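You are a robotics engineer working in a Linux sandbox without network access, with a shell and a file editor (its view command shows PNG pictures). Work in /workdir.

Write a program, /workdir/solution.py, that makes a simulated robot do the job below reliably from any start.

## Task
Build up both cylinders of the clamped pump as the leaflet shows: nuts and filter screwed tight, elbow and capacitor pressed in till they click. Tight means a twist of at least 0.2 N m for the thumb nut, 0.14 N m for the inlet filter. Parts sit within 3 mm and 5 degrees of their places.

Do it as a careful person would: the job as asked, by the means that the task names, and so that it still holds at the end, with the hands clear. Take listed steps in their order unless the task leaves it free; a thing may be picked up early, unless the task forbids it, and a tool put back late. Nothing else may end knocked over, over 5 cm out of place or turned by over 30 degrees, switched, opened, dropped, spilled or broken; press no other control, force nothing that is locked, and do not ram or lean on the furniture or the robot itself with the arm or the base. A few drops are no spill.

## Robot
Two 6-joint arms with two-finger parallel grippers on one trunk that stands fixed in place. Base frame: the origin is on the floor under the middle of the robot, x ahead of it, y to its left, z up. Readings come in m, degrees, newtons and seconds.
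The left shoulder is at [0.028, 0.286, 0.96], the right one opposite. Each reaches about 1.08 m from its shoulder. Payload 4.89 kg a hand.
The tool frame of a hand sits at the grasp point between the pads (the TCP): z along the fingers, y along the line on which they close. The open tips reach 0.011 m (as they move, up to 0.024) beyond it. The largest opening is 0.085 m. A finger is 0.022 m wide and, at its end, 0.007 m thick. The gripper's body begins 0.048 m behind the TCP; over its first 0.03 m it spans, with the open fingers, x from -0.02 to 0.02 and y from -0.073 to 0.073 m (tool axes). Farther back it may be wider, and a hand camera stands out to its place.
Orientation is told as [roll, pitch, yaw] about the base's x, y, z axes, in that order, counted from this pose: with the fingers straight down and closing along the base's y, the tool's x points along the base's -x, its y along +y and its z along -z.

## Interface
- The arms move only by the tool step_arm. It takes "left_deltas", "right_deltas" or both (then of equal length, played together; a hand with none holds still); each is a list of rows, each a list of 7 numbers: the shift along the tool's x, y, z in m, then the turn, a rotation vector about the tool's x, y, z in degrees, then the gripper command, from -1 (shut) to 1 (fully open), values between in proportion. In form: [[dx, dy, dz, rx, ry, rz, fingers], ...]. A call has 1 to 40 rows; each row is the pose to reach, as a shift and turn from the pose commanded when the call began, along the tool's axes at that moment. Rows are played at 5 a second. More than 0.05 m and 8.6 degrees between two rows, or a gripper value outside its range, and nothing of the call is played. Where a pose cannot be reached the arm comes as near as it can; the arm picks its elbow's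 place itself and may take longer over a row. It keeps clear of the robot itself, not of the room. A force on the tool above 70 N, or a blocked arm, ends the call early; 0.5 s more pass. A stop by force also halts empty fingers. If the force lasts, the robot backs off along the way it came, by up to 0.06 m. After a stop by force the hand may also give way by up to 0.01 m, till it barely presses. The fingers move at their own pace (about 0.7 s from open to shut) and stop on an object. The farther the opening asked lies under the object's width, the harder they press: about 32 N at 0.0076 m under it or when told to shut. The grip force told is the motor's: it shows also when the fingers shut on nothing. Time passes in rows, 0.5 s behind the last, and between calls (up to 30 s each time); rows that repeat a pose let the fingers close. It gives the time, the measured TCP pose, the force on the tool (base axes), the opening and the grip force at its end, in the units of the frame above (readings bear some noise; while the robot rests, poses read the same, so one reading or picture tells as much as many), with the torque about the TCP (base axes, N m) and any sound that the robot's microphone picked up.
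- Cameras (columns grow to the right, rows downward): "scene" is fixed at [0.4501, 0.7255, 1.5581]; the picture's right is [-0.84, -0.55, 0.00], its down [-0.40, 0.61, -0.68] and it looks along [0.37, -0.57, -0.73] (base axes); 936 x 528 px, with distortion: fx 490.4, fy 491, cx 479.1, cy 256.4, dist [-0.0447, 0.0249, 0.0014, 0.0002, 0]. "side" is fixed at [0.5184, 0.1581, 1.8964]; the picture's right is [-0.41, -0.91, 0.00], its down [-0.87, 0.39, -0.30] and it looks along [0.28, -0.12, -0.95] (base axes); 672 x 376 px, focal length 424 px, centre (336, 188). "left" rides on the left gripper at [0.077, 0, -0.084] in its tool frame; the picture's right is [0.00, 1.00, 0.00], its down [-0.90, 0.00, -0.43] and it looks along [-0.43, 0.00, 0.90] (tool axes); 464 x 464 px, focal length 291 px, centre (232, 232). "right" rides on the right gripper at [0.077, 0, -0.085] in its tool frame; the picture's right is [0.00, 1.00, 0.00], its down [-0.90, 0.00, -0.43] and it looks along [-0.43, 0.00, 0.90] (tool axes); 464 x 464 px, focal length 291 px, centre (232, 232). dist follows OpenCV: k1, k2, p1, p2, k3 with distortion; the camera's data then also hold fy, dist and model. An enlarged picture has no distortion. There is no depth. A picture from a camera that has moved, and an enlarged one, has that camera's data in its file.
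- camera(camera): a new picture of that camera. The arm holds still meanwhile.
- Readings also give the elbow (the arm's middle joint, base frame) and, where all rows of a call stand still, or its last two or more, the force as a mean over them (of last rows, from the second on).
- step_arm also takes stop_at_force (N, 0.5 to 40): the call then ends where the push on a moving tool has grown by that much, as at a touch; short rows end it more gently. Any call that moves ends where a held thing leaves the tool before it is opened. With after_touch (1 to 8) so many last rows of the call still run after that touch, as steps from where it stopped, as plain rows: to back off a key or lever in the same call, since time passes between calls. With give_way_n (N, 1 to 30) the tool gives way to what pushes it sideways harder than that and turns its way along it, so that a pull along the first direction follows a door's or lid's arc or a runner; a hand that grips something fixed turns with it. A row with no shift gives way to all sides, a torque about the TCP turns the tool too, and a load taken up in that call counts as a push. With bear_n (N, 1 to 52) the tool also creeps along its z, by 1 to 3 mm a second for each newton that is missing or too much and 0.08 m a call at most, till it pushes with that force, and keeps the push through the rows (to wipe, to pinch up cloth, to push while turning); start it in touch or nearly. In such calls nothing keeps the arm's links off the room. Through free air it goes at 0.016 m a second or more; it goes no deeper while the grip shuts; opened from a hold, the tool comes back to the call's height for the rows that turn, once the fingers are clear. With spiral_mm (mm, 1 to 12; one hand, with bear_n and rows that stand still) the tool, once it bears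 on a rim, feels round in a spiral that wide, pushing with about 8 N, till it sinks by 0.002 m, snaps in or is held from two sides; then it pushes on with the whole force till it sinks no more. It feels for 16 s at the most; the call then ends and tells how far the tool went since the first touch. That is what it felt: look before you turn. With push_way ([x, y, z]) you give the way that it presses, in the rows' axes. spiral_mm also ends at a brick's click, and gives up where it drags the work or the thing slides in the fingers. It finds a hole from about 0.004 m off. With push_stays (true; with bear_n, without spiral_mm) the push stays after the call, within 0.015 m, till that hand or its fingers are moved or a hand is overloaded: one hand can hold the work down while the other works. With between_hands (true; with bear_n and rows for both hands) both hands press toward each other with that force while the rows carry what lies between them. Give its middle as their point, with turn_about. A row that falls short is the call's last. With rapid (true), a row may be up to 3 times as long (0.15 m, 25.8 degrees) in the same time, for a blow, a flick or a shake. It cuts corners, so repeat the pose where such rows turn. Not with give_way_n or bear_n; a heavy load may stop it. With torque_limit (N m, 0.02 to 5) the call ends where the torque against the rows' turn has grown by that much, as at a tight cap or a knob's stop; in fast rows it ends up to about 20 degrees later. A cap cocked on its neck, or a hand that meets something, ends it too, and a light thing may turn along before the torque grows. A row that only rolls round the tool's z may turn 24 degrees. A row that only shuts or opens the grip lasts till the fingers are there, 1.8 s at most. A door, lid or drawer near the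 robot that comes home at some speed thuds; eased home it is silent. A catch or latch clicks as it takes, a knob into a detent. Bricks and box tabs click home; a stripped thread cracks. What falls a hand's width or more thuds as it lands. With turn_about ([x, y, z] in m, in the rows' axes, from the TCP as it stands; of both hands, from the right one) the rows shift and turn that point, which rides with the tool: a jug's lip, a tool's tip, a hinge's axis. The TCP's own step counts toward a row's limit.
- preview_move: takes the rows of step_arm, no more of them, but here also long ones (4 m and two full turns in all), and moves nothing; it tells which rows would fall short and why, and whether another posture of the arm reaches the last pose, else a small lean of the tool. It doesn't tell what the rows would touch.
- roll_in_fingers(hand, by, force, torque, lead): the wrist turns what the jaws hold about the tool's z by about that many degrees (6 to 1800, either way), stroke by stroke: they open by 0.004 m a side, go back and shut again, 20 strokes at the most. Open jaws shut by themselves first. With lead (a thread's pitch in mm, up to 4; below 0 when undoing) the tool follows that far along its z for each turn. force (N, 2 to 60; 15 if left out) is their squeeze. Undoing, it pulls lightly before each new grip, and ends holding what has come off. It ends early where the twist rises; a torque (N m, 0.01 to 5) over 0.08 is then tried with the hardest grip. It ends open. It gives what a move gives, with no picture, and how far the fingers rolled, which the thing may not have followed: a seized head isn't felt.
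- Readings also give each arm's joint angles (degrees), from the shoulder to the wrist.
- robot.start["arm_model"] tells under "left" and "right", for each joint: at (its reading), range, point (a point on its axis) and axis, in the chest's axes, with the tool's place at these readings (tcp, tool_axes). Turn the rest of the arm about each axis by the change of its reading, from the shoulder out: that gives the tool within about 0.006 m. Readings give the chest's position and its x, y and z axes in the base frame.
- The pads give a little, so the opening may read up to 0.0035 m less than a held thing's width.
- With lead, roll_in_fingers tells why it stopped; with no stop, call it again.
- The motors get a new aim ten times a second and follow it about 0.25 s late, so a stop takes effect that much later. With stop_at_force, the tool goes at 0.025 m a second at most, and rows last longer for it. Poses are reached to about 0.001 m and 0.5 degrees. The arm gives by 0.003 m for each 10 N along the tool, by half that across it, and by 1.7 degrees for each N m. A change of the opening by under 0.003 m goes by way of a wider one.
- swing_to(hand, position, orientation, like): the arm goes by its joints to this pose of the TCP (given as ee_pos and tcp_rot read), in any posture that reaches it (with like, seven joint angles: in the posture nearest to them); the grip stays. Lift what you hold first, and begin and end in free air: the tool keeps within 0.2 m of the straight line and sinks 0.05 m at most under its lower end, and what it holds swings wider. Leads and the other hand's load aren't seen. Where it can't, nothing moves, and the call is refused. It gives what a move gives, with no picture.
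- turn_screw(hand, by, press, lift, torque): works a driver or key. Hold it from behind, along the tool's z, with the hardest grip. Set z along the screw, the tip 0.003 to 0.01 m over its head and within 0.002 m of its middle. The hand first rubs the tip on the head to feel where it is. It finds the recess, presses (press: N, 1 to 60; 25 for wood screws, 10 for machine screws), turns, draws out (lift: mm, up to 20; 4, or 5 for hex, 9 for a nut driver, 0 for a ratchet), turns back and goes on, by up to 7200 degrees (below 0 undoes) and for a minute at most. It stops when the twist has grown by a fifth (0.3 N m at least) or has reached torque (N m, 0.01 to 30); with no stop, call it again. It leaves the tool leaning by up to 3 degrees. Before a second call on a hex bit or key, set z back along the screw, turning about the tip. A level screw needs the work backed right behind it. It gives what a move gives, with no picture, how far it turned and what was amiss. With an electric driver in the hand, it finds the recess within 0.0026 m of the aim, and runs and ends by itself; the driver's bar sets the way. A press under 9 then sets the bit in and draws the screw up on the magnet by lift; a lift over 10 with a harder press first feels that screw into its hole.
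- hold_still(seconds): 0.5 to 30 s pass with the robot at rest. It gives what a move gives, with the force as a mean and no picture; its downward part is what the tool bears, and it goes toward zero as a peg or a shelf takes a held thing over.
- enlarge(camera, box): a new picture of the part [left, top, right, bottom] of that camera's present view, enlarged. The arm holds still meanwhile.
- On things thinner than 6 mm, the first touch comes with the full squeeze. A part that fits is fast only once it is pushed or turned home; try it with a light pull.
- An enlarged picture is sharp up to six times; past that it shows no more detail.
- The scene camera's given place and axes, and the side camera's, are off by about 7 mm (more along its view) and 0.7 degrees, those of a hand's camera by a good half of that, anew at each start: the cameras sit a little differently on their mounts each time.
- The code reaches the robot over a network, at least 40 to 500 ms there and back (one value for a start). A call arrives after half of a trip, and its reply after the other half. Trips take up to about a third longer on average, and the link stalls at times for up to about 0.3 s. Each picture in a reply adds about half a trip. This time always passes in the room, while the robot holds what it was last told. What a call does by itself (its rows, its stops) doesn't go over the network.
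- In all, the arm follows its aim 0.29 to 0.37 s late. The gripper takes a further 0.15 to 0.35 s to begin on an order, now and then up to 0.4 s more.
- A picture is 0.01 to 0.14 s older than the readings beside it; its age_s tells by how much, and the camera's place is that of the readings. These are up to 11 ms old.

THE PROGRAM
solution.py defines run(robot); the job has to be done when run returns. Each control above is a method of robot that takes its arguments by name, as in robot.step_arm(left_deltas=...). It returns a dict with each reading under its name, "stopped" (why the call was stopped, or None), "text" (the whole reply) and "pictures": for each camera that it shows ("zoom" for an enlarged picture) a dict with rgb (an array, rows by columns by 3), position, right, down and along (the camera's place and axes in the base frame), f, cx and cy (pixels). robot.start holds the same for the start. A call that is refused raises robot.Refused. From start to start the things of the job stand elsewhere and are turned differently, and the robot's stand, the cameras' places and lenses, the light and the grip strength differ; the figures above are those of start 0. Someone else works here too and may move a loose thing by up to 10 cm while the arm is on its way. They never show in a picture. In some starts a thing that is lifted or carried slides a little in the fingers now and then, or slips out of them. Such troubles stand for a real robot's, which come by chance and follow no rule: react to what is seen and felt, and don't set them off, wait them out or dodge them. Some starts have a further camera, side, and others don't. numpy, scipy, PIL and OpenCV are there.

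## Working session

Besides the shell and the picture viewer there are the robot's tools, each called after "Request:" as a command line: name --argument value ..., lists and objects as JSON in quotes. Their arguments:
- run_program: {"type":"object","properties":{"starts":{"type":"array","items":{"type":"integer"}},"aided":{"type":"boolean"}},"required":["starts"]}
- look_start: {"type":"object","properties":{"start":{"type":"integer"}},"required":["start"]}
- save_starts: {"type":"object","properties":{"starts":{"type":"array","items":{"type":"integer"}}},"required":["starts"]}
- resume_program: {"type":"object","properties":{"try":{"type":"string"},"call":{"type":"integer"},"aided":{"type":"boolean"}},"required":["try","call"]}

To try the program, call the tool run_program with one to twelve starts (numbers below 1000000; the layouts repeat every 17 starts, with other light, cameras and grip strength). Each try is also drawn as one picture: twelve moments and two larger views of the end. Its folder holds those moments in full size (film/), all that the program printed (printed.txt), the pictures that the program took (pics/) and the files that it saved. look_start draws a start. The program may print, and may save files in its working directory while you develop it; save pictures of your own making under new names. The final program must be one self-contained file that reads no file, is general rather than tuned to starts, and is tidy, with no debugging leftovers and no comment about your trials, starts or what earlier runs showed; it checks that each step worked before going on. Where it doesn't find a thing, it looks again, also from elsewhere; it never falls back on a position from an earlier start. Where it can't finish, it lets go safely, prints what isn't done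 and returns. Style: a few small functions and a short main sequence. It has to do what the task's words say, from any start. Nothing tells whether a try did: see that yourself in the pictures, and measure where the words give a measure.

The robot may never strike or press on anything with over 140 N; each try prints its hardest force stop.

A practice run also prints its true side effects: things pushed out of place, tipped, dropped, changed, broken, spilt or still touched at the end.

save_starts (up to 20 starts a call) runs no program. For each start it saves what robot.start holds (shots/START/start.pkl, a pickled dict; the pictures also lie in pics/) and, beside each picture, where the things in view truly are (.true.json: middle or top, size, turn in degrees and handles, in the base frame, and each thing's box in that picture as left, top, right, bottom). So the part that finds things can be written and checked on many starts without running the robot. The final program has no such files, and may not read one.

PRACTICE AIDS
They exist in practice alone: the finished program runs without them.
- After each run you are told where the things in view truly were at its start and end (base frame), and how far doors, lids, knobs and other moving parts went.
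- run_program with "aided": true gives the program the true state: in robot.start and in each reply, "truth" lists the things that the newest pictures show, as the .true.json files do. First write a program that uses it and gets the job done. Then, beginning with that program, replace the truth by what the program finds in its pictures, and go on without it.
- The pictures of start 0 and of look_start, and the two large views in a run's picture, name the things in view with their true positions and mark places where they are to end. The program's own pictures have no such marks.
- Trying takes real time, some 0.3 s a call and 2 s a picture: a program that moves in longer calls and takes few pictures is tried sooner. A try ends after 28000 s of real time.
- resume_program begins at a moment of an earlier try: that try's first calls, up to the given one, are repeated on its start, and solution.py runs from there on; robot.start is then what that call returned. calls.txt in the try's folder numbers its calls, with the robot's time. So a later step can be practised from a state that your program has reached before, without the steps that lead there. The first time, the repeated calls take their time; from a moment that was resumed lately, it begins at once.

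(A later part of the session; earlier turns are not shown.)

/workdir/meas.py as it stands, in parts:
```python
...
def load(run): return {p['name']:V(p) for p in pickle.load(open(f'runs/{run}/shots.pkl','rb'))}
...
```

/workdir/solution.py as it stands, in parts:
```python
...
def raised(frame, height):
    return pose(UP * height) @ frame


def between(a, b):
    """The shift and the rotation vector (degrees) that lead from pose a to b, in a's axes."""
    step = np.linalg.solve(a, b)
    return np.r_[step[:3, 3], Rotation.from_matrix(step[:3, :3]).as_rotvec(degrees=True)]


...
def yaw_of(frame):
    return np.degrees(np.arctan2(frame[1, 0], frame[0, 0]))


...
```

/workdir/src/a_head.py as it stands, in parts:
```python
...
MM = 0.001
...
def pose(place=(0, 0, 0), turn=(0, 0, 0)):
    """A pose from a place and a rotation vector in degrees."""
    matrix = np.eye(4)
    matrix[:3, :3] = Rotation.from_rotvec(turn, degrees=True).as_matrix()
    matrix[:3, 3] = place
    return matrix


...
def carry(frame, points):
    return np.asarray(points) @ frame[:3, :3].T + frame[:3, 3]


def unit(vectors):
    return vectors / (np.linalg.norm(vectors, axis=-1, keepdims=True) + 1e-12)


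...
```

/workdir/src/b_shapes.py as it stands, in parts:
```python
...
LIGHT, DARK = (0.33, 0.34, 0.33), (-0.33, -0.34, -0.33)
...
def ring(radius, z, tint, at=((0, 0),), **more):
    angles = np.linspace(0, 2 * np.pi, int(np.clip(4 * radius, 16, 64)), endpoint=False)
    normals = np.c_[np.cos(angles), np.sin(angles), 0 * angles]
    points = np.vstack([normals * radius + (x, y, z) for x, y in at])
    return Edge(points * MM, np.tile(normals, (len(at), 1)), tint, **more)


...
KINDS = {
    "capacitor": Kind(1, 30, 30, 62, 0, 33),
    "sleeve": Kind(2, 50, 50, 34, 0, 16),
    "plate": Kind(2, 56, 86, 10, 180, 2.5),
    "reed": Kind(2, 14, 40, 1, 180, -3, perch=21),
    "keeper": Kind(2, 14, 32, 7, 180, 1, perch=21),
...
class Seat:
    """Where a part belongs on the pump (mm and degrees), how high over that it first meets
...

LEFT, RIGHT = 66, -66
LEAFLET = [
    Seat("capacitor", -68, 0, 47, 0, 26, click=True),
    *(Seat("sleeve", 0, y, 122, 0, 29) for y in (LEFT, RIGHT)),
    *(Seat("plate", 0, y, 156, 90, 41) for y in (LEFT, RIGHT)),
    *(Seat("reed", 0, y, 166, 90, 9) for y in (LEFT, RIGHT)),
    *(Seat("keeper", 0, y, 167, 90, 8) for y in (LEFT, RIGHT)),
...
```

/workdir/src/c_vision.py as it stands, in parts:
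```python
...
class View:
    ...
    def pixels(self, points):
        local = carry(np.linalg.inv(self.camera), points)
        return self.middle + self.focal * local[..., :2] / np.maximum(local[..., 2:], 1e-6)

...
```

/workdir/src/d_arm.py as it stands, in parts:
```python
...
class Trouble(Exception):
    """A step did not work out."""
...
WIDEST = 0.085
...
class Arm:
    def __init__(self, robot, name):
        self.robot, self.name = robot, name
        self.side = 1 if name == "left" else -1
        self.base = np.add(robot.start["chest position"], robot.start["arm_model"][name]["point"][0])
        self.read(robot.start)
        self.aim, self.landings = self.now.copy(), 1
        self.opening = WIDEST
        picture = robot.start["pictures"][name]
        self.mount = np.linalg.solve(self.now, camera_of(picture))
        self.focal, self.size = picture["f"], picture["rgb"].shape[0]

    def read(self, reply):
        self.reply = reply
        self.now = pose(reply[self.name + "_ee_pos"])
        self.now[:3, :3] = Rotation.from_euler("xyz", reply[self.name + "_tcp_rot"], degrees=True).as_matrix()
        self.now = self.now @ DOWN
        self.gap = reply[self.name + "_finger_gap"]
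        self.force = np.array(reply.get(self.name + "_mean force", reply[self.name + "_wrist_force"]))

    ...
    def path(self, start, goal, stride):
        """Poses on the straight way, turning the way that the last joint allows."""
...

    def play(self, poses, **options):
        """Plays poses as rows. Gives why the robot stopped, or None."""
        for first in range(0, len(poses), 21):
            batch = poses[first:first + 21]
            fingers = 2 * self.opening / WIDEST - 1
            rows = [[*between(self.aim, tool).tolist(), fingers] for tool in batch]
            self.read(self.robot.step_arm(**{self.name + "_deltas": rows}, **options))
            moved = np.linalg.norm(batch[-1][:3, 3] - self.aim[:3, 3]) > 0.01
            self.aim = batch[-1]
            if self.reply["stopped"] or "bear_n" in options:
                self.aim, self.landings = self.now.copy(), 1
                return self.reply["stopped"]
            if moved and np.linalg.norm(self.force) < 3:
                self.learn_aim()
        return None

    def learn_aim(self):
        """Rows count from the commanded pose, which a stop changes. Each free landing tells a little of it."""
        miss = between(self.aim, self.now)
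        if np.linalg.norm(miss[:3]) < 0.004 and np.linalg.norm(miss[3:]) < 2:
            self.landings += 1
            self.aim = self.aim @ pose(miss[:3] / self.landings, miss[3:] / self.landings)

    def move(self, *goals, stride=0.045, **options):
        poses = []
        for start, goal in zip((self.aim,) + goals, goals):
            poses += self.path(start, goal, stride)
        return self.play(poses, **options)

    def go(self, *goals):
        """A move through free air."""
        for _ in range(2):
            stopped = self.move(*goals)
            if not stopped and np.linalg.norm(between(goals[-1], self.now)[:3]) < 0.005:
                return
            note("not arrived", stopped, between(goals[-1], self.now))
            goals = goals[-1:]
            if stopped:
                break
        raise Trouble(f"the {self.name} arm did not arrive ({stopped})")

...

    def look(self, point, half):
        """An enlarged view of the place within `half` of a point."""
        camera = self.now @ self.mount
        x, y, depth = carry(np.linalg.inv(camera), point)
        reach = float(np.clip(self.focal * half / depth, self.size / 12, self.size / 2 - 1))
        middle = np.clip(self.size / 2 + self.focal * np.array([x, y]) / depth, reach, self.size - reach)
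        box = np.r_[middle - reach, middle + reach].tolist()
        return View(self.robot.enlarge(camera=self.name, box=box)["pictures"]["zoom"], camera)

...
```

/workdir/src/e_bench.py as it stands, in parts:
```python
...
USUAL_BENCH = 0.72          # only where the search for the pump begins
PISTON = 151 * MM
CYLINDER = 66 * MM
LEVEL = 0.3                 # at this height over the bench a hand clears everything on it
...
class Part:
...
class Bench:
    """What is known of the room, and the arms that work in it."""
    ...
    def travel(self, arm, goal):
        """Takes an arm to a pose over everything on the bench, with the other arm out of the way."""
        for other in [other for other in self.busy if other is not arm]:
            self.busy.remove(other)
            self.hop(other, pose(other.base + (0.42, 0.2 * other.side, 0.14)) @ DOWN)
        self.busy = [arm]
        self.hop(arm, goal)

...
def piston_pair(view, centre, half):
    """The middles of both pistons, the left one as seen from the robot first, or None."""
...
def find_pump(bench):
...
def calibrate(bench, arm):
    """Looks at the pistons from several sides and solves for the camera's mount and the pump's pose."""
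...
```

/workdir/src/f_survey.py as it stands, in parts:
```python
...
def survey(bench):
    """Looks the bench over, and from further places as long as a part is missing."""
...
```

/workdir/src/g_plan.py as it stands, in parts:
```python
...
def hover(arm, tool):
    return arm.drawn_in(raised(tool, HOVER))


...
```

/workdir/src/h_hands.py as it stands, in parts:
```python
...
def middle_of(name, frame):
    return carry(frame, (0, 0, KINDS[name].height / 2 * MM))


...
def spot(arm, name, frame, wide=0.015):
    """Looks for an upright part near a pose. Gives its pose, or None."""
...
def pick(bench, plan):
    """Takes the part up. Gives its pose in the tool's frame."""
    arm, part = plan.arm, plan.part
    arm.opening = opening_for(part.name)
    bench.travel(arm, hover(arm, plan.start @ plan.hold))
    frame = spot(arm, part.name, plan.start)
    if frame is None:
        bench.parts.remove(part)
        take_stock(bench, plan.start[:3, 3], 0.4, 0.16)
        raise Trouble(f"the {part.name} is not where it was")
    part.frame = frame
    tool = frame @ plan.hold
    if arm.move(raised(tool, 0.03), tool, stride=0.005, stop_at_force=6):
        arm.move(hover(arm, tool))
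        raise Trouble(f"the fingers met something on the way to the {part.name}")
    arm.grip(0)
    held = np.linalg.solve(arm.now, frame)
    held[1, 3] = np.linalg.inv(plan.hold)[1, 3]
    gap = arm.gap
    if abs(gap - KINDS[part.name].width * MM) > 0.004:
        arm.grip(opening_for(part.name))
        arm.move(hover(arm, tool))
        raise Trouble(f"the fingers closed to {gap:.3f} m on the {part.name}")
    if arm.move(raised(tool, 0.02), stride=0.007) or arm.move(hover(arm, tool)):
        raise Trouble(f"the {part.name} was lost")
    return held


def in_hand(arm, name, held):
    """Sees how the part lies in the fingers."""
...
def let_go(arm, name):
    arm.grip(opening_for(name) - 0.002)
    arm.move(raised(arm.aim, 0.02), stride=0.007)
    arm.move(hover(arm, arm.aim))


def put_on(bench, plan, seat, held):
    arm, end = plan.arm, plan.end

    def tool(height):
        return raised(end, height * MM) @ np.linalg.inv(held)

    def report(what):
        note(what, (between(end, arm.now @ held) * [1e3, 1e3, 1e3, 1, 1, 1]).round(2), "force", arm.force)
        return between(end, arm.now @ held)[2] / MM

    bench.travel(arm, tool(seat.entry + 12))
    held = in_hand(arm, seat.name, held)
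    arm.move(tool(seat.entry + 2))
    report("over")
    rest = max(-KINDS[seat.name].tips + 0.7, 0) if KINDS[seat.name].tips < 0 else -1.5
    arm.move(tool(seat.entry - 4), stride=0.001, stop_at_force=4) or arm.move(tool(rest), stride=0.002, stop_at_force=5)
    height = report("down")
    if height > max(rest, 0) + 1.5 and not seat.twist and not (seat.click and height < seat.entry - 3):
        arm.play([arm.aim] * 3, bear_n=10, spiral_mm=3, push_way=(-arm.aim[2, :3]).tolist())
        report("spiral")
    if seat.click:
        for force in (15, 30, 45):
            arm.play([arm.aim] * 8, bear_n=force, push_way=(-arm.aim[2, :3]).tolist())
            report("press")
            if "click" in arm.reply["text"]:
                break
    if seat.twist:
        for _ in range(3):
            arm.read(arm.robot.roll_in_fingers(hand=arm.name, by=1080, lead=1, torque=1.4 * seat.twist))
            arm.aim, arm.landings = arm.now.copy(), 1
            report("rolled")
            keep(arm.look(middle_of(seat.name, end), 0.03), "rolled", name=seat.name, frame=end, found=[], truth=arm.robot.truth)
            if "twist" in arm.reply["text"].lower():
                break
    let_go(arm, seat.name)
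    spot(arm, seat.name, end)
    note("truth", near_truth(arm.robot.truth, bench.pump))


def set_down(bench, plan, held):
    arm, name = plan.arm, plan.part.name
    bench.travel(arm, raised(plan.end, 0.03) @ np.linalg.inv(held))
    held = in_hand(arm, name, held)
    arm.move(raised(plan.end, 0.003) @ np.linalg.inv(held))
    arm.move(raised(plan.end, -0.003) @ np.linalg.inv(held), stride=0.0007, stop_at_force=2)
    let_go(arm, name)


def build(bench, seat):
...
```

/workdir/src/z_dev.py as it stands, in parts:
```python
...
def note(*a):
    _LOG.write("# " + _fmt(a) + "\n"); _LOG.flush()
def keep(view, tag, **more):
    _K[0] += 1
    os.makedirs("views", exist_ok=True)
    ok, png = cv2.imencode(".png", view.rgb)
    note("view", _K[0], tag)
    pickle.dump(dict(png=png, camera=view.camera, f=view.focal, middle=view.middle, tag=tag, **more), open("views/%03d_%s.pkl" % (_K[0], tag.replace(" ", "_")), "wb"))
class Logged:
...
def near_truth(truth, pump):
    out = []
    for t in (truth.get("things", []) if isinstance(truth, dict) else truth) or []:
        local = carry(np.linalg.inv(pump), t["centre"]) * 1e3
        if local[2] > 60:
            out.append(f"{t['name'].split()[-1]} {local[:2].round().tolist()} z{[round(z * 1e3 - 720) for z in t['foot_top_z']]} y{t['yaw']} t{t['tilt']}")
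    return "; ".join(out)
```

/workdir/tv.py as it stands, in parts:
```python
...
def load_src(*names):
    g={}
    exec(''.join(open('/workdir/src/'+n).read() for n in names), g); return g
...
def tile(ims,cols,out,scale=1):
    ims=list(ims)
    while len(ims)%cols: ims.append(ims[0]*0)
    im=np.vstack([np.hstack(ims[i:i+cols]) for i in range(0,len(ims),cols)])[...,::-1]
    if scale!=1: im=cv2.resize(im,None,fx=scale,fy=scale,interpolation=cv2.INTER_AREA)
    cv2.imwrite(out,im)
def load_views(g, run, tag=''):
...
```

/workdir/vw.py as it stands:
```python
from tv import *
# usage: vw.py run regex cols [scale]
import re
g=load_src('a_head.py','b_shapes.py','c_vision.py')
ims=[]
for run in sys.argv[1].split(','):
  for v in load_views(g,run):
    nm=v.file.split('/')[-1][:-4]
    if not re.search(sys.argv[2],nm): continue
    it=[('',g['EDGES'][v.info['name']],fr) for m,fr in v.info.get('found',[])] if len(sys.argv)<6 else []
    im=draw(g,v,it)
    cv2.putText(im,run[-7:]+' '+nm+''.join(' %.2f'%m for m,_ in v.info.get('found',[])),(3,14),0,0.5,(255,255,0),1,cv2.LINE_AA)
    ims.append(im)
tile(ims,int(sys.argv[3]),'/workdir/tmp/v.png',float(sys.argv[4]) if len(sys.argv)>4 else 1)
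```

```bash
cd /workdir && cat > t12.py <<'EOF'
from tv import *
np.set_printoptions(suppress=True,linewidth=200)
g=load_src('a_head.py','b_shapes.py','c_vision.py','d_arm.py','e_bench.py'); globals().update(g)
for run in sys.argv[1].split(','):
    vs=load_views(g,run,'calibrate')
    for hand in ('left','right'):
        seen=[]
        for v in vs:
            if v.info['hand']!=hand: continue
            P=v.info['pump']; c=carry(P,(0,0,0.151)); M=v.info['mount']
            pair=piston_pair(v,c,0.11)
            if pair: 
                l=carry(np.linalg.inv(v.camera),pair); seen.append((v.info['tool'],l/l[:,2:]))
        pistons=carry(P,np.array([[0,.066,PISTON],[0,-.066,PISTON]]))
        for name,w in (('plain',[0,0,0,0]),('f',[1,0,0,0])):
            def misses(guess):
                mount = M @ pose(guess[:3], guess[3:6])
                places = pistons+guess[6:12].reshape(2,3)
                e=guess[12:]*w
                def fix(r):
                    r=r.copy(); r[:,:2]=(r[:,:2]+e[2:])*(1+e[0]+e[1]*(r[:,:2]**2).sum(1,keepdims=True)); return unit(r)
                sideways = [np.cross(carry(np.linalg.inv(tool @ mount), places), fix(rays)) for tool, rays in seen]
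                return np.r_[np.ravel(sideways) / MM, guess[:3] / 0.05, guess[3:6] / 5, guess[12:]/0.3]
            r=least_squares(misses,np.zeros(16),x_scale='jac')
            Q=(pistons+r.x[6:12].reshape(2,3))*1e3
            print(run,hand[0],len(seen),name.ljust(5),'rms %.3f max %.2f'%(r.fun[:-10].std(),abs(r.fun[:-10]).max()),Q.round(1).ravel(),np.linalg.norm(Q[0]-Q[1]).round(2),(r.x[:6]*[1e3,1e3,1e3,1,1,1]).round(2),(r.x[12:]*w).round(4)[0])
            if name=='plain': print(r.fun[:-10].reshape(-1,2,3)[:,:,:2].reshape(-1,4).round(2).T)
EOF
OMP_NUM_THREADS=1 python t12.py 011_start0,011_start8; python vw.py 011_start0 calibrate 4 0.5 x
```

```text
011_start0 l 8 plain rms 0.170 max 0.46 [790.2  65.2 870.3 789.9 -65.4 870.4] 130.55 [-3.09  0.97 -3.4  -0.   -0.61  0.  ] 0.0
[[-0.03  0.07 -0.09 -0.07 -0.09 -0.04  0.18  0.1 ]
 [ 0.07 -0.27 -0.31  0.16  0.04  0.03 -0.17  0.46]
 [-0.08  0.25 -0.36 -0.11  0.02 -0.09  0.13  0.24]
 [ 0.02  0.05 -0.41 -0.12  0.1   0.03 -0.09  0.43]]
011_start0 l 8 f     rms 0.168 max 0.47 [790.2  65.2 870.4 789.9 -65.4 870.4] 130.65 [-3.04  1.25 -4.4   0.05 -0.62  0.  ] -0.0034
011_start0 r 8 plain rms 0.159 max 0.50 [790.   65.3 870.  789.9 -65.2 869.9] 130.58 [-1.4  -3.04 -6.92 -0.43 -0.21  0.33] 0.0
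[[-0.24  0.05 -0.11 -0.04  0.01 -0.11 -0.12  0.06]
 [ 0.12 -0.42  0.21  0.24 -0.02  0.32 -0.5   0.19]
 [ 0.01  0.21 -0.15  0.07  0.01  0.03 -0.05  0.35]
 [ 0.21 -0.05 -0.13  0.12 -0.   -0.03 -0.21 -0.07]]
011_start0 r 8 f     rms 0.147 max 0.47 [790.   65.5 869.9 789.9 -65.4 870.1] 130.84 [-1.44 -2.26 -9.74 -0.3  -0.21  0.33] -0.0094
011_start8 l 8 plain rms 0.080 max 0.22 [ 739.9  -34.5  870.6  739.9 -165.5  870.7] 130.91 [ 3.05 -5.58  2.22 -0.15 -0.03 -0.01] 0.0
[[-0.04 -0.03  0.09  0.06 -0.    0.06 -0.16 -0.09]
 [ 0.    0.05 -0.12 -0.03 -0.07  0.06  0.03  0.13]
 [-0.03  0.09  0.15  0.03  0.06  0.05 -0.12 -0.12]
 [-0.01  0.07 -0.19 -0.   -0.22 -0.    0.08  0.19]]
011_start8 l 8 f     rms 0.080 max 0.21 [ 740.   -34.6  870.6  739.9 -165.4  870.7] 130.88 [ 3.03 -5.66  2.5  -0.16 -0.03 -0.01] 0.001
011_start8 r 8 plain rms 0.142 max 0.50 [ 740.2  -34.5  870.4  740.2 -165.3  870.8] 130.84 [-2.78  2.14  5.51  0.46 -0.32 -0.54] 0.0
[[-0.03 -0.2   0.01  0.01 -0.03  0.13 -0.02 -0.04]
 [-0.04 -0.24 -0.18  0.11  0.12  0.16 -0.19  0.5 ]
 [ 0.09 -0.06  0.06  0.03 -0.08  0.11 -0.05  0.04]
 [ 0.04 -0.21 -0.44  0.06  0.11 -0.11 -0.03  0.33]]
011_start8 r 8 f     rms 0.137 max 0.46 [ 740.2  -34.4  870.3  740.2 -165.4  870.9] 130.98 [-2.81  2.73  3.78  0.57 -0.32 -0.53] -0.0062
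```

View /workdir/tmp/v.png

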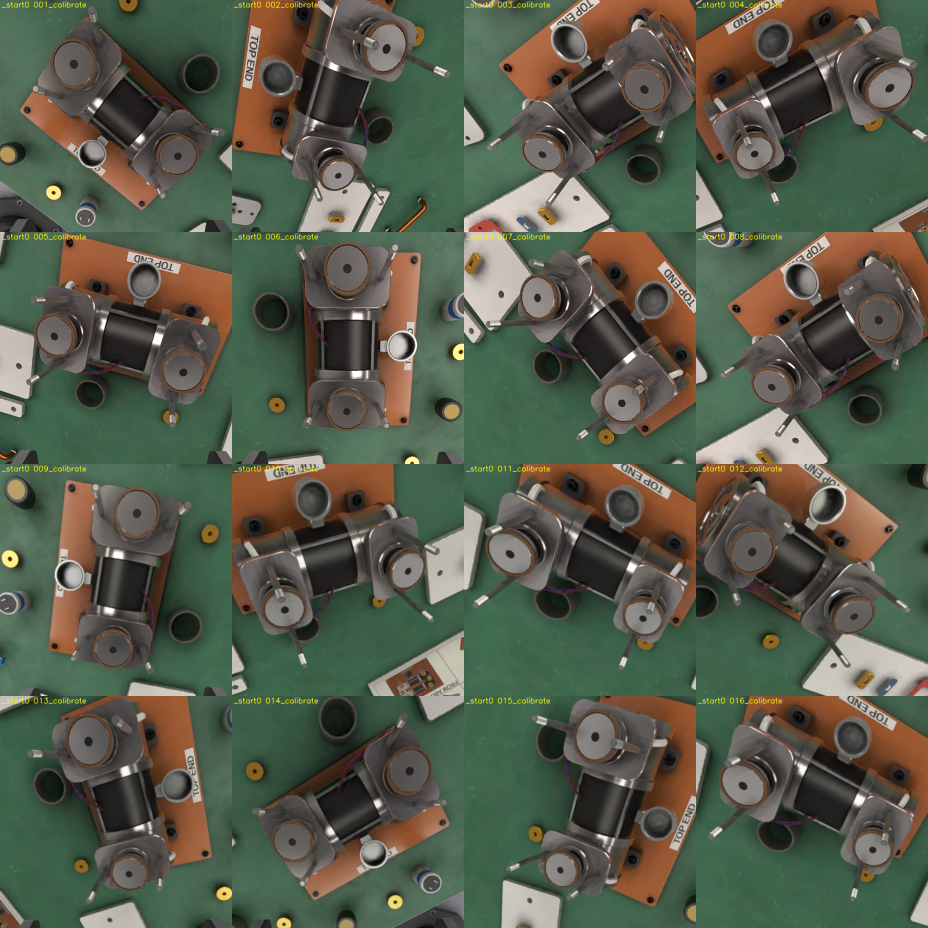

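```bash
cd /workdir && cat > t13.py <<'EOF'
from tv import *
np.set_printoptions(suppress=True,linewidth=200)
g=load_src('a_head.py','b_shapes.py','c_vision.py','d_arm.py','e_bench.py'); globals().update(g)
ims=[]
run='011_start8'
vs=load_views(g,run,'calibrate')
mounts={'left':[ 3.05,-5.58,2.22,-0.15,-0.03,-0.01],'right':[-2.78,2.14,5.51,0.46,-0.32,-0.54]}
P=pose((0.74,-0.1,0.72))
for v in vs:
    m=np.array(mounts[v.info['hand']]); v.camera=v.info['tool']@v.info['mount']@pose(m[:3]*MM,m[3:])
for y in (65.5,-65.5):
  for x in (34,-34):
    for v in vs[::2]:
        u=v.pixels(carry(P,np.array([x,y,197])*MM))
        M=np.array([[6,0,60-6*u[0]],[0,6,60-6*u[1]]])
        im=cv2.warpAffine(v.rgb,M,(120,120),flags=cv2.INTER_CUBIC)
        pts=v.pixels(carry(P,ring(2.9,197,DARK,at=((x,y),)).points))
        for p in (pts-u)*6+60: cv2.circle(im,(int(p[0]*16),int(p[1]*16)),14,(255,0,255),-1,cv2.LINE_AA,4)
        ims.append(im)
for y in (65.5,-65.5):
    for v in vs[::2]:
        u=v.pixels(carry(P,np.array([0,y,151])*MM))
        M=np.array([[5,0,60-5*u[0]],[0,5,60-5*u[1]]])
        im=cv2.warpAffine(v.rgb,M,(120,120),flags=cv2.INTER_CUBIC)
        pts=v.pixels(carry(P,ring(3.8,151,DARK,at=((0,y),)).points))
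        for p in (pts-u)*5+60: cv2.circle(im,(int(p[0]*16),int(p[1]*16)),14,(255,0,255),-1,cv2.LINE_AA,4)
        ims.append(im)
tile(ims,8,'tmp/v.png')
EOF
OMP_NUM_THREADS=1 python t13.py
```

```text
(no output)
```

View /workdir/tmp/v.png

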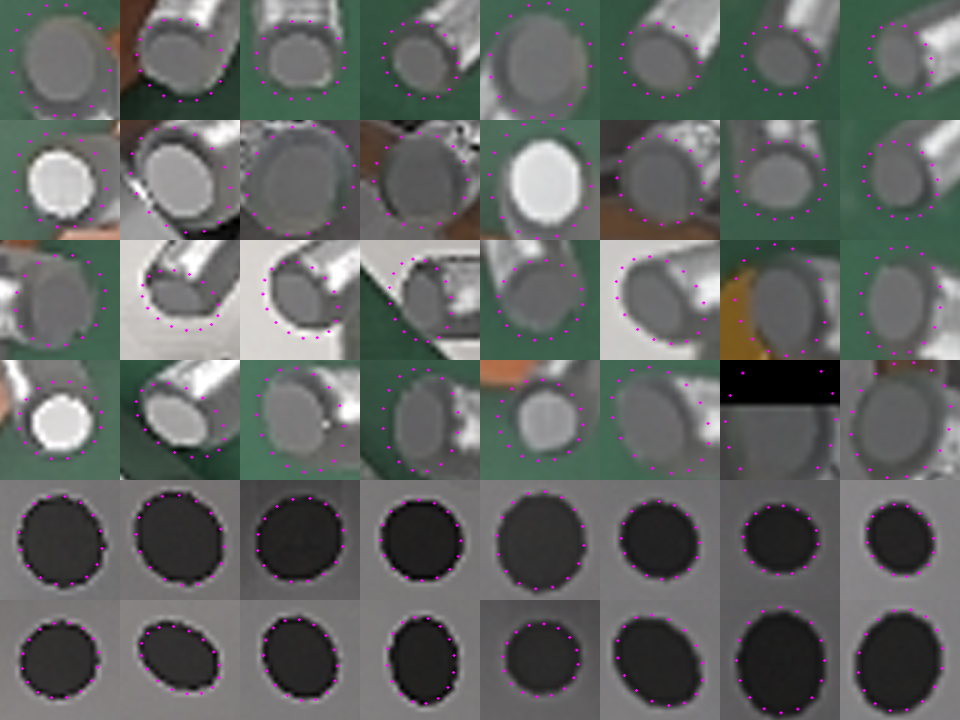

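```bash
cd /workdir && python - <<'EOF'
import re
p='src/d_arm.py'; s=open(p).read()
a=s.index('    def play(self'); b=s.index('    def look(self')
s=s[:a]+'''    def play(self, poses, **options):
        """Plays poses as rows. Gives why the robot stopped, or None."""
        for first in range(0, len(poses), 21):
            batch, start = poses[first:first + 21], self.aim
            fingers = 2 * self.opening / WIDEST - 1
            rows = [[*between(start, tool).tolist(), fingers] for tool in batch]
            self.read(self.robot.step_arm(**{self.name + "_deltas": rows}, **options))
            self.aim = self.commanded(start, batch[-1], options)
            if self.reply["stopped"]:
                return self.reply["stopped"]
        return None

    def commanded(self, start, goal, options):
        """The commanded pose after a call: the rows of the next one count from there."""
        way, miss = (goal - start)[:3, 3], between(goal, self.now)
        if self.reply["stopped"] and "stop_at_force" in options:
            return pose(unit(way) * ((self.now - goal)[:3, 3] @ unit(way))) @ goal
        if self.reply["stopped"] or "bear_n" in options or np.linalg.norm(miss[:3]) > 0.005:
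            return self.now
        return goal @ pose(0.25 * miss[:3], 0.5 * miss[3:]) if np.linalg.norm(way) > 0.05 else goal

    def move(self, *goals, stride=0.045, **options):
        poses = []
        for start, goal in zip((self.aim,) + goals, goals):
            poses += self.path(start, goal, stride)
        return self.play(poses, **options)

    def go(self, *goals):
        """A move through free air."""
        for way in (goals, goals[-1:]):
            stopped = self.move(*way)
            if stopped:
                break
            if np.linalg.norm(between(goals[-1], self.now)[:3]) < 0.005:
                return
            note("not arrived", between(goals[-1], self.now))
        raise Trouble(f"the {self.name} arm did not arrive ({stopped})")

    def settle(self, goal, within):
        """A short move through free air, made again till the tool stands truly over the goal."""
        for _ in range(5):
            if self.move(goal, stride=0.01):
                raise Trouble(f"the {self.name} arm was stopped ({self.reply['stopped']})")
            miss = (self.now - goal)[:3, 3]
            self.aim = pose(miss) @ goal
            if np.linalg.norm(miss * (1, 1, 0.5)) < within:
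                break

    def grip(self, opening):
        self.opening = min(opening, WIDEST)
        return self.play([self.aim])

'''+s[b:]
s=s.replace("self.aim, self.landings = self.now.copy(), 1\n        self.opening","self.aim = self.now\n        self.opening")
open(p,'w').write(s)
p='src/e_bench.py'; s=open(p).read()
s=s.replace("PISTON = 151 * MM\nCYLINDER = 66 * MM","PISTON = 150.5 * MM\nCYLINDER = LEFT * MM")
open(p,'w').write(s)
p='src/b_shapes.py'; s=open(p).read()
s=s.replace("LEFT, RIGHT = 66, -66","LEFT, RIGHT = 65.5, -65.5").replace('Seat("capacitor", -68, 0, 47, 0, 26','Seat("capacitor", -68, 0, 55, 0, 18')
open(p,'w').write(s)

p='src/h_hands.py'; s=open(p).read()
a=s.index('def put_on('); b=s.index('def set_down(')
s=s[:a]+'''def put_on(bench, plan, seat, held):
    arm, end = plan.arm, plan.end

    def tool(height):
        return raised(end, height * MM) @ np.linalg.inv(held)

    def report(what):
        note(what, (between(end, arm.now @ held) * [1e3, 1e3, 1e3, 1, 1, 1]).round(2), "force", arm.force)
        return between(end, arm.now @ held)[2] / MM

    bench.travel(arm, tool(seat.entry + 12))
    held = in_hand(arm, seat.name, held)
    arm.settle(tool(seat.entry + 2.5), 0.4 * MM)
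    report("over")
    rest = max(-KINDS[seat.name].tips + 0.7, 0) if KINDS[seat.name].tips < 0 else -2
    arm.move(tool(seat.entry - 4), stride=0.001, stop_at_force=3) or arm.move(tool(rest), stride=0.002, stop_at_force=4)
    height = report("down")
    if height > max(rest, 0) + 1.5 and not (seat.twist and height < 6) and not (seat.click and height < seat.entry - 3):
        keep(arm.look(middle_of(seat.name, end), 0.05), "blocked " + seat.name, name=seat.name, frame=end, found=[], truth=arm.robot.truth)
        arm.play([arm.aim] * 3, bear_n=10, spiral_mm=3, push_way=(-arm.aim[2, :3]).tolist())
        report("spiral")
    if seat.click:
        for force in (10, 20, 30):
            if "heard" in arm.reply["text"]:
                break
            arm.move(raised(arm.aim, -0.012), stride=0.001, stop_at_force=force)
            report("press")
    if seat.twist:
        for _ in range(3):
            arm.read(arm.robot.roll_in_fingers(hand=arm.name, by=1080, lead=1, torque=1.4 * seat.twist))
            arm.aim = arm.now
            report("rolled")
            keep(arm.look(middle_of(seat.name, end), 0.03), "rolled", name=seat.name, frame=end, found=[], truth=arm.robot.truth)
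            if "twist" in arm.reply["text"].lower():
                break
    let_go(arm, seat.name)
    spot(arm, seat.name, end)
    note("truth", near_truth(arm.robot.truth, bench.pump))


'''+s[b:]
s=s.replace('''    if arm.move(raised(tool, 0.03), tool, stride=0.005, stop_at_force=6):
        arm.move(hover(arm, tool))
        raise Trouble(f"the fingers met something on the way to the {part.name}")
''','''    arm.settle(raised(tool, KINDS[part.name].height * MM + 0.008), 1.5 * MM)
    if arm.move(tool, stride=0.004, stop_at_force=6):
        arm.move(hover(arm, tool))
        raise Trouble(f"the fingers met something on the way to the {part.name}")
    arm.settle(tool, 0.7 * MM)
''')
open(p,'w').write(s)
EOF
cat >> src/z_dev.py <<'EOF'
def snapshot(bench, done):
    arms = [{k: v for k, v in vars(a).items() if k not in ("robot", "reply")} for a in bench.arms]
    rest = {k: v for k, v in vars(bench).items() if k not in ("robot", "arms", "busy", "parts")}
    state = dict(arms=arms, rest=rest, busy=[bench.arms.index(a) for a in bench.busy], parts=[vars(p) for p in bench.parts], done=done, n=bench.robot._n)
    pickle.dump(state, open(f"state_{done:02d}_{bench.robot._n}.pkl", "wb"))
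def restore(robot, path):
    state = pickle.load(open(path, "rb"))
    bench = Bench.__new__(Bench)
    vars(bench).update(state["rest"], robot=robot, arms=[], parts=[Part(**p) for p in state["parts"]])
    for a in state["arms"]:
        arm = Arm.__new__(Arm)
        vars(arm).update(a, robot=robot)
        bench.arms.append(arm)
    bench.busy = [bench.arms[k] for k in state["busy"]]
    robot._n = state["n"]
    return bench, state["done"]
EOF
cat > src/x_run.py <<'EOF'
def run(robot):
    robot = Logged(robot)
    if RESUME:
        bench, done = restore(robot, RESUME)
    else:
        bench, done = Bench(robot), 0
        find_pump(bench)
        for arm in sorted(bench.arms, key=lambda arm: arm not in bench.busy):
            calibrate(bench, arm)
            note("pump", arm.name, arm.pump[:3, 3], yaw_of(arm.pump), arm.reply["clock"])
        bench.pump = min(bench.arms, key=lambda arm: np.linalg.norm(arm.base - bench.pump[:3, 3])).pump
        survey(bench)
    for k, seat in list(enumerate(LEAFLET))[done:UNTIL]:
        snapshot(bench, k)
        build(bench, seat)
EOF
cat > build.sh <<'EOF'
#!/bin/bash
# usage: build.sh [run step [until]]
cd /workdir
R=None; [ -n "$1" ] && [ "$1" != - ] && R="'$(ls /workdir/runs/$1/state_$(printf %02d $2)_*.pkl)'"
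( cat src/[a-w]_*.py src/z_dev.py; echo "RESUME, UNTIL = $R, ${3:-None}"; cat src/x_run.py ) > solution.py
python -c "import ast;ast.parse(open('solution.py').read())" && wc -l solution.py && echo $R
EOF
./build.sh
```

```text
1102 solution.py
None
```

Request:
run_program --starts '[0,8]' --aided true

```text
start 0: the program crashed; ended at 288 s after 117 calls; force stops 0; side effects: none; picture: runs/013_start0/film.png
truly, at the start (base frame, m): short sleeve middle [0.718, 0.278, 0.737], turned 160.0 degrees; ported valve plate middle [0.621, 0.337, 0.73], turned 6.0 degrees; valve reed middle [0.874, 0.313, 0.742], turned -82.0 degrees; reed keeper middle [0.881, 0.266, 0.744], turned -82.0 degrees; head gasket middle [0.863, 0.384, 0.742], turned -82.0 degrees; inlet head middle [0.674, 0.474, 0.733], turned -38.0 degrees; short sleeve middle [0.896, -0.046, 0.737], turned -1.0 degrees; ported valve plate middle [0.702, -0.238, 0.73], turned -103.0 degrees; valve reed middle [0.889, -0.286, 0.742], turned -92.0 degrees; reed keeper middle [0.89, -0.238, 0.744], turned -92.0 degrees; head gasket middle [0.886, -0.358, 0.742], turned -92.0 degrees; outlet head middle [0.76, -0.449, 0.733], turned 22.0 degrees; cross pipe middle [1.065, -0.234, 0.74], turned -114.0 degrees; thumb nut middle [0.68, 0.192, 0.726], turned 63.0 degrees; thumb nut middle [0.905, 0.092, 0.726], turned -86.0 degrees; thumb nut middle [0.62, 0.007, 0.726], turned -75.0 degrees
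truly, at the end (base frame, m): short sleeve middle [0.79, 0.065, 0.859], turned 145.0 degrees; ported valve plate middle [0.621, 0.337, 0.73], turned 6.0 degrees; valve reed middle [0.874, 0.313, 0.742], turned -82.0 degrees; reed keeper middle [0.881, 0.266, 0.744], turned -82.0 degrees; head gasket middle [0.863, 0.384, 0.742], turned -82.0 degrees; inlet head middle [0.674, 0.474, 0.733], turned -38.0 degrees; short sleeve middle [0.896, -0.046, 0.737], turned -1.0 degrees; ported valve plate middle [0.702, -0.238, 0.73], turned -103.0 degrees; valve reed middle [0.889, -0.286, 0.742], turned -92.0 degrees; reed keeper middle [0.89, -0.238, 0.744], turned -92.0 degrees; head gasket middle [0.886, -0.358, 0.742], turned -92.0 degrees; outlet head middle [0.76, -0.449, 0.733], turned 22.0 degrees; cross pipe middle [1.065, -0.234, 0.74], turned -114.0 degrees; thumb nut middle [0.68, 0.192, 0.726], turned 63.0 degrees; thumb nut middle [0.905, 0.092, 0.726], turned -86.0 degrees; thumb nut middle [0.62, 0.007, 0.726], turned -75.0 degrees
Traceback (most recent call last):
  File "solution.py", line 1102, in run
    build(bench, seat)
    ~~~~~^^^^^^^^^^^^^
  File "solution.py", line 1032, in build
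    raise Trouble(f"the {seat.name} is not on")
<run_path>.Trouble: the sleeve is not on

start 8: the program crashed; ended at 1487 s after 458 calls; force stops 0; side effects: none; picture: runs/013_start8/film.png
truly, at the start (base frame, m): short sleeve middle [0.673, 0.102, 0.737], turned -172.0 degrees; ported valve plate middle [0.623, 0.215, 0.73], turned 121.0 degrees; valve reed middle [0.825, 0.219, 0.742], turned -90.0 degrees; reed keeper middle [0.825, 0.171, 0.744], turned -90.0 degrees; head gasket middle [0.826, 0.291, 0.742], turned -90.0 degrees; inlet head middle [0.704, 0.377, 0.733], turned -22.0 degrees; short sleeve middle [0.558, -0.277, 0.737], turned -112.0 degrees; ported valve plate middle [0.693, -0.384, 0.73], turned -96.0 degrees; valve reed middle [0.828, -0.395, 0.742], turned -92.0 degrees; reed keeper middle [0.83, -0.347, 0.744], turned -92.0 degrees; head gasket middle [0.826, -0.467, 0.742], turned -92.0 degrees; outlet head middle [0.625, -0.501, 0.733], turned 106.0 degrees; cross pipe middle [0.903, -0.026, 0.74], turned -68.0 degrees; thumb nut middle [0.86, -0.203, 0.726], turned -5.0 degrees; thumb nut middle [0.671, -0.269, 0.726], turned -74.0 degrees; thumb nut middle [0.659, -0.32, 0.726], turned 19.0 degrees
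truly, at the end (base frame, m): short sleeve middle [0.74, -0.035, 0.859], turned 173.0 degrees; ported valve plate middle [0.739, -0.166, 0.886], turned 89.0 degrees; valve reed middle [0.74, -0.165, 0.887], turned -91.0 degrees; reed keeper middle [0.74, -0.035, 0.891], turned -90.0 degrees; head gasket middle [0.74, -0.166, 0.887], turned -91.0 degrees; inlet head middle [0.74, -0.035, 0.901], turned -90.0 degrees; short sleeve middle [0.74, -0.166, 0.859], turned -95.0 degrees; ported valve plate middle [0.74, -0.035, 0.886], turned -90.0 degrees; valve reed middle [0.74, -0.035, 0.887], turned -90.0 degrees; reed keeper middle [0.739, -0.165, 0.891], turned -91.0 degrees; head gasket middle [0.741, -0.035, 0.887], turned -90.0 degrees; outlet head middle [0.74, -0.166, 0.901], turned -91.0 degrees; cross pipe middle [0.903, -0.026, 0.74], turned -68.0 degrees; thumb nut middle [0.706, -0.166, 0.916], turned -45.0 degrees; thumb nut middle [0.774, -0.166, 0.916], turned -137.0 degrees; thumb nut middle [0.774, -0.034, 0.916], turned -16.0 degrees
Traceback (most recent call last):
  File "solution.py", line 1102, in run
    build(bench, seat)
    ~~~~~^^^^^^^^^^^^^
  File "solution.py", line 1032, in build
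    raise Trouble(f"the {seat.name} is not on")
<run_path>.Trouble: the elbow is not on
```

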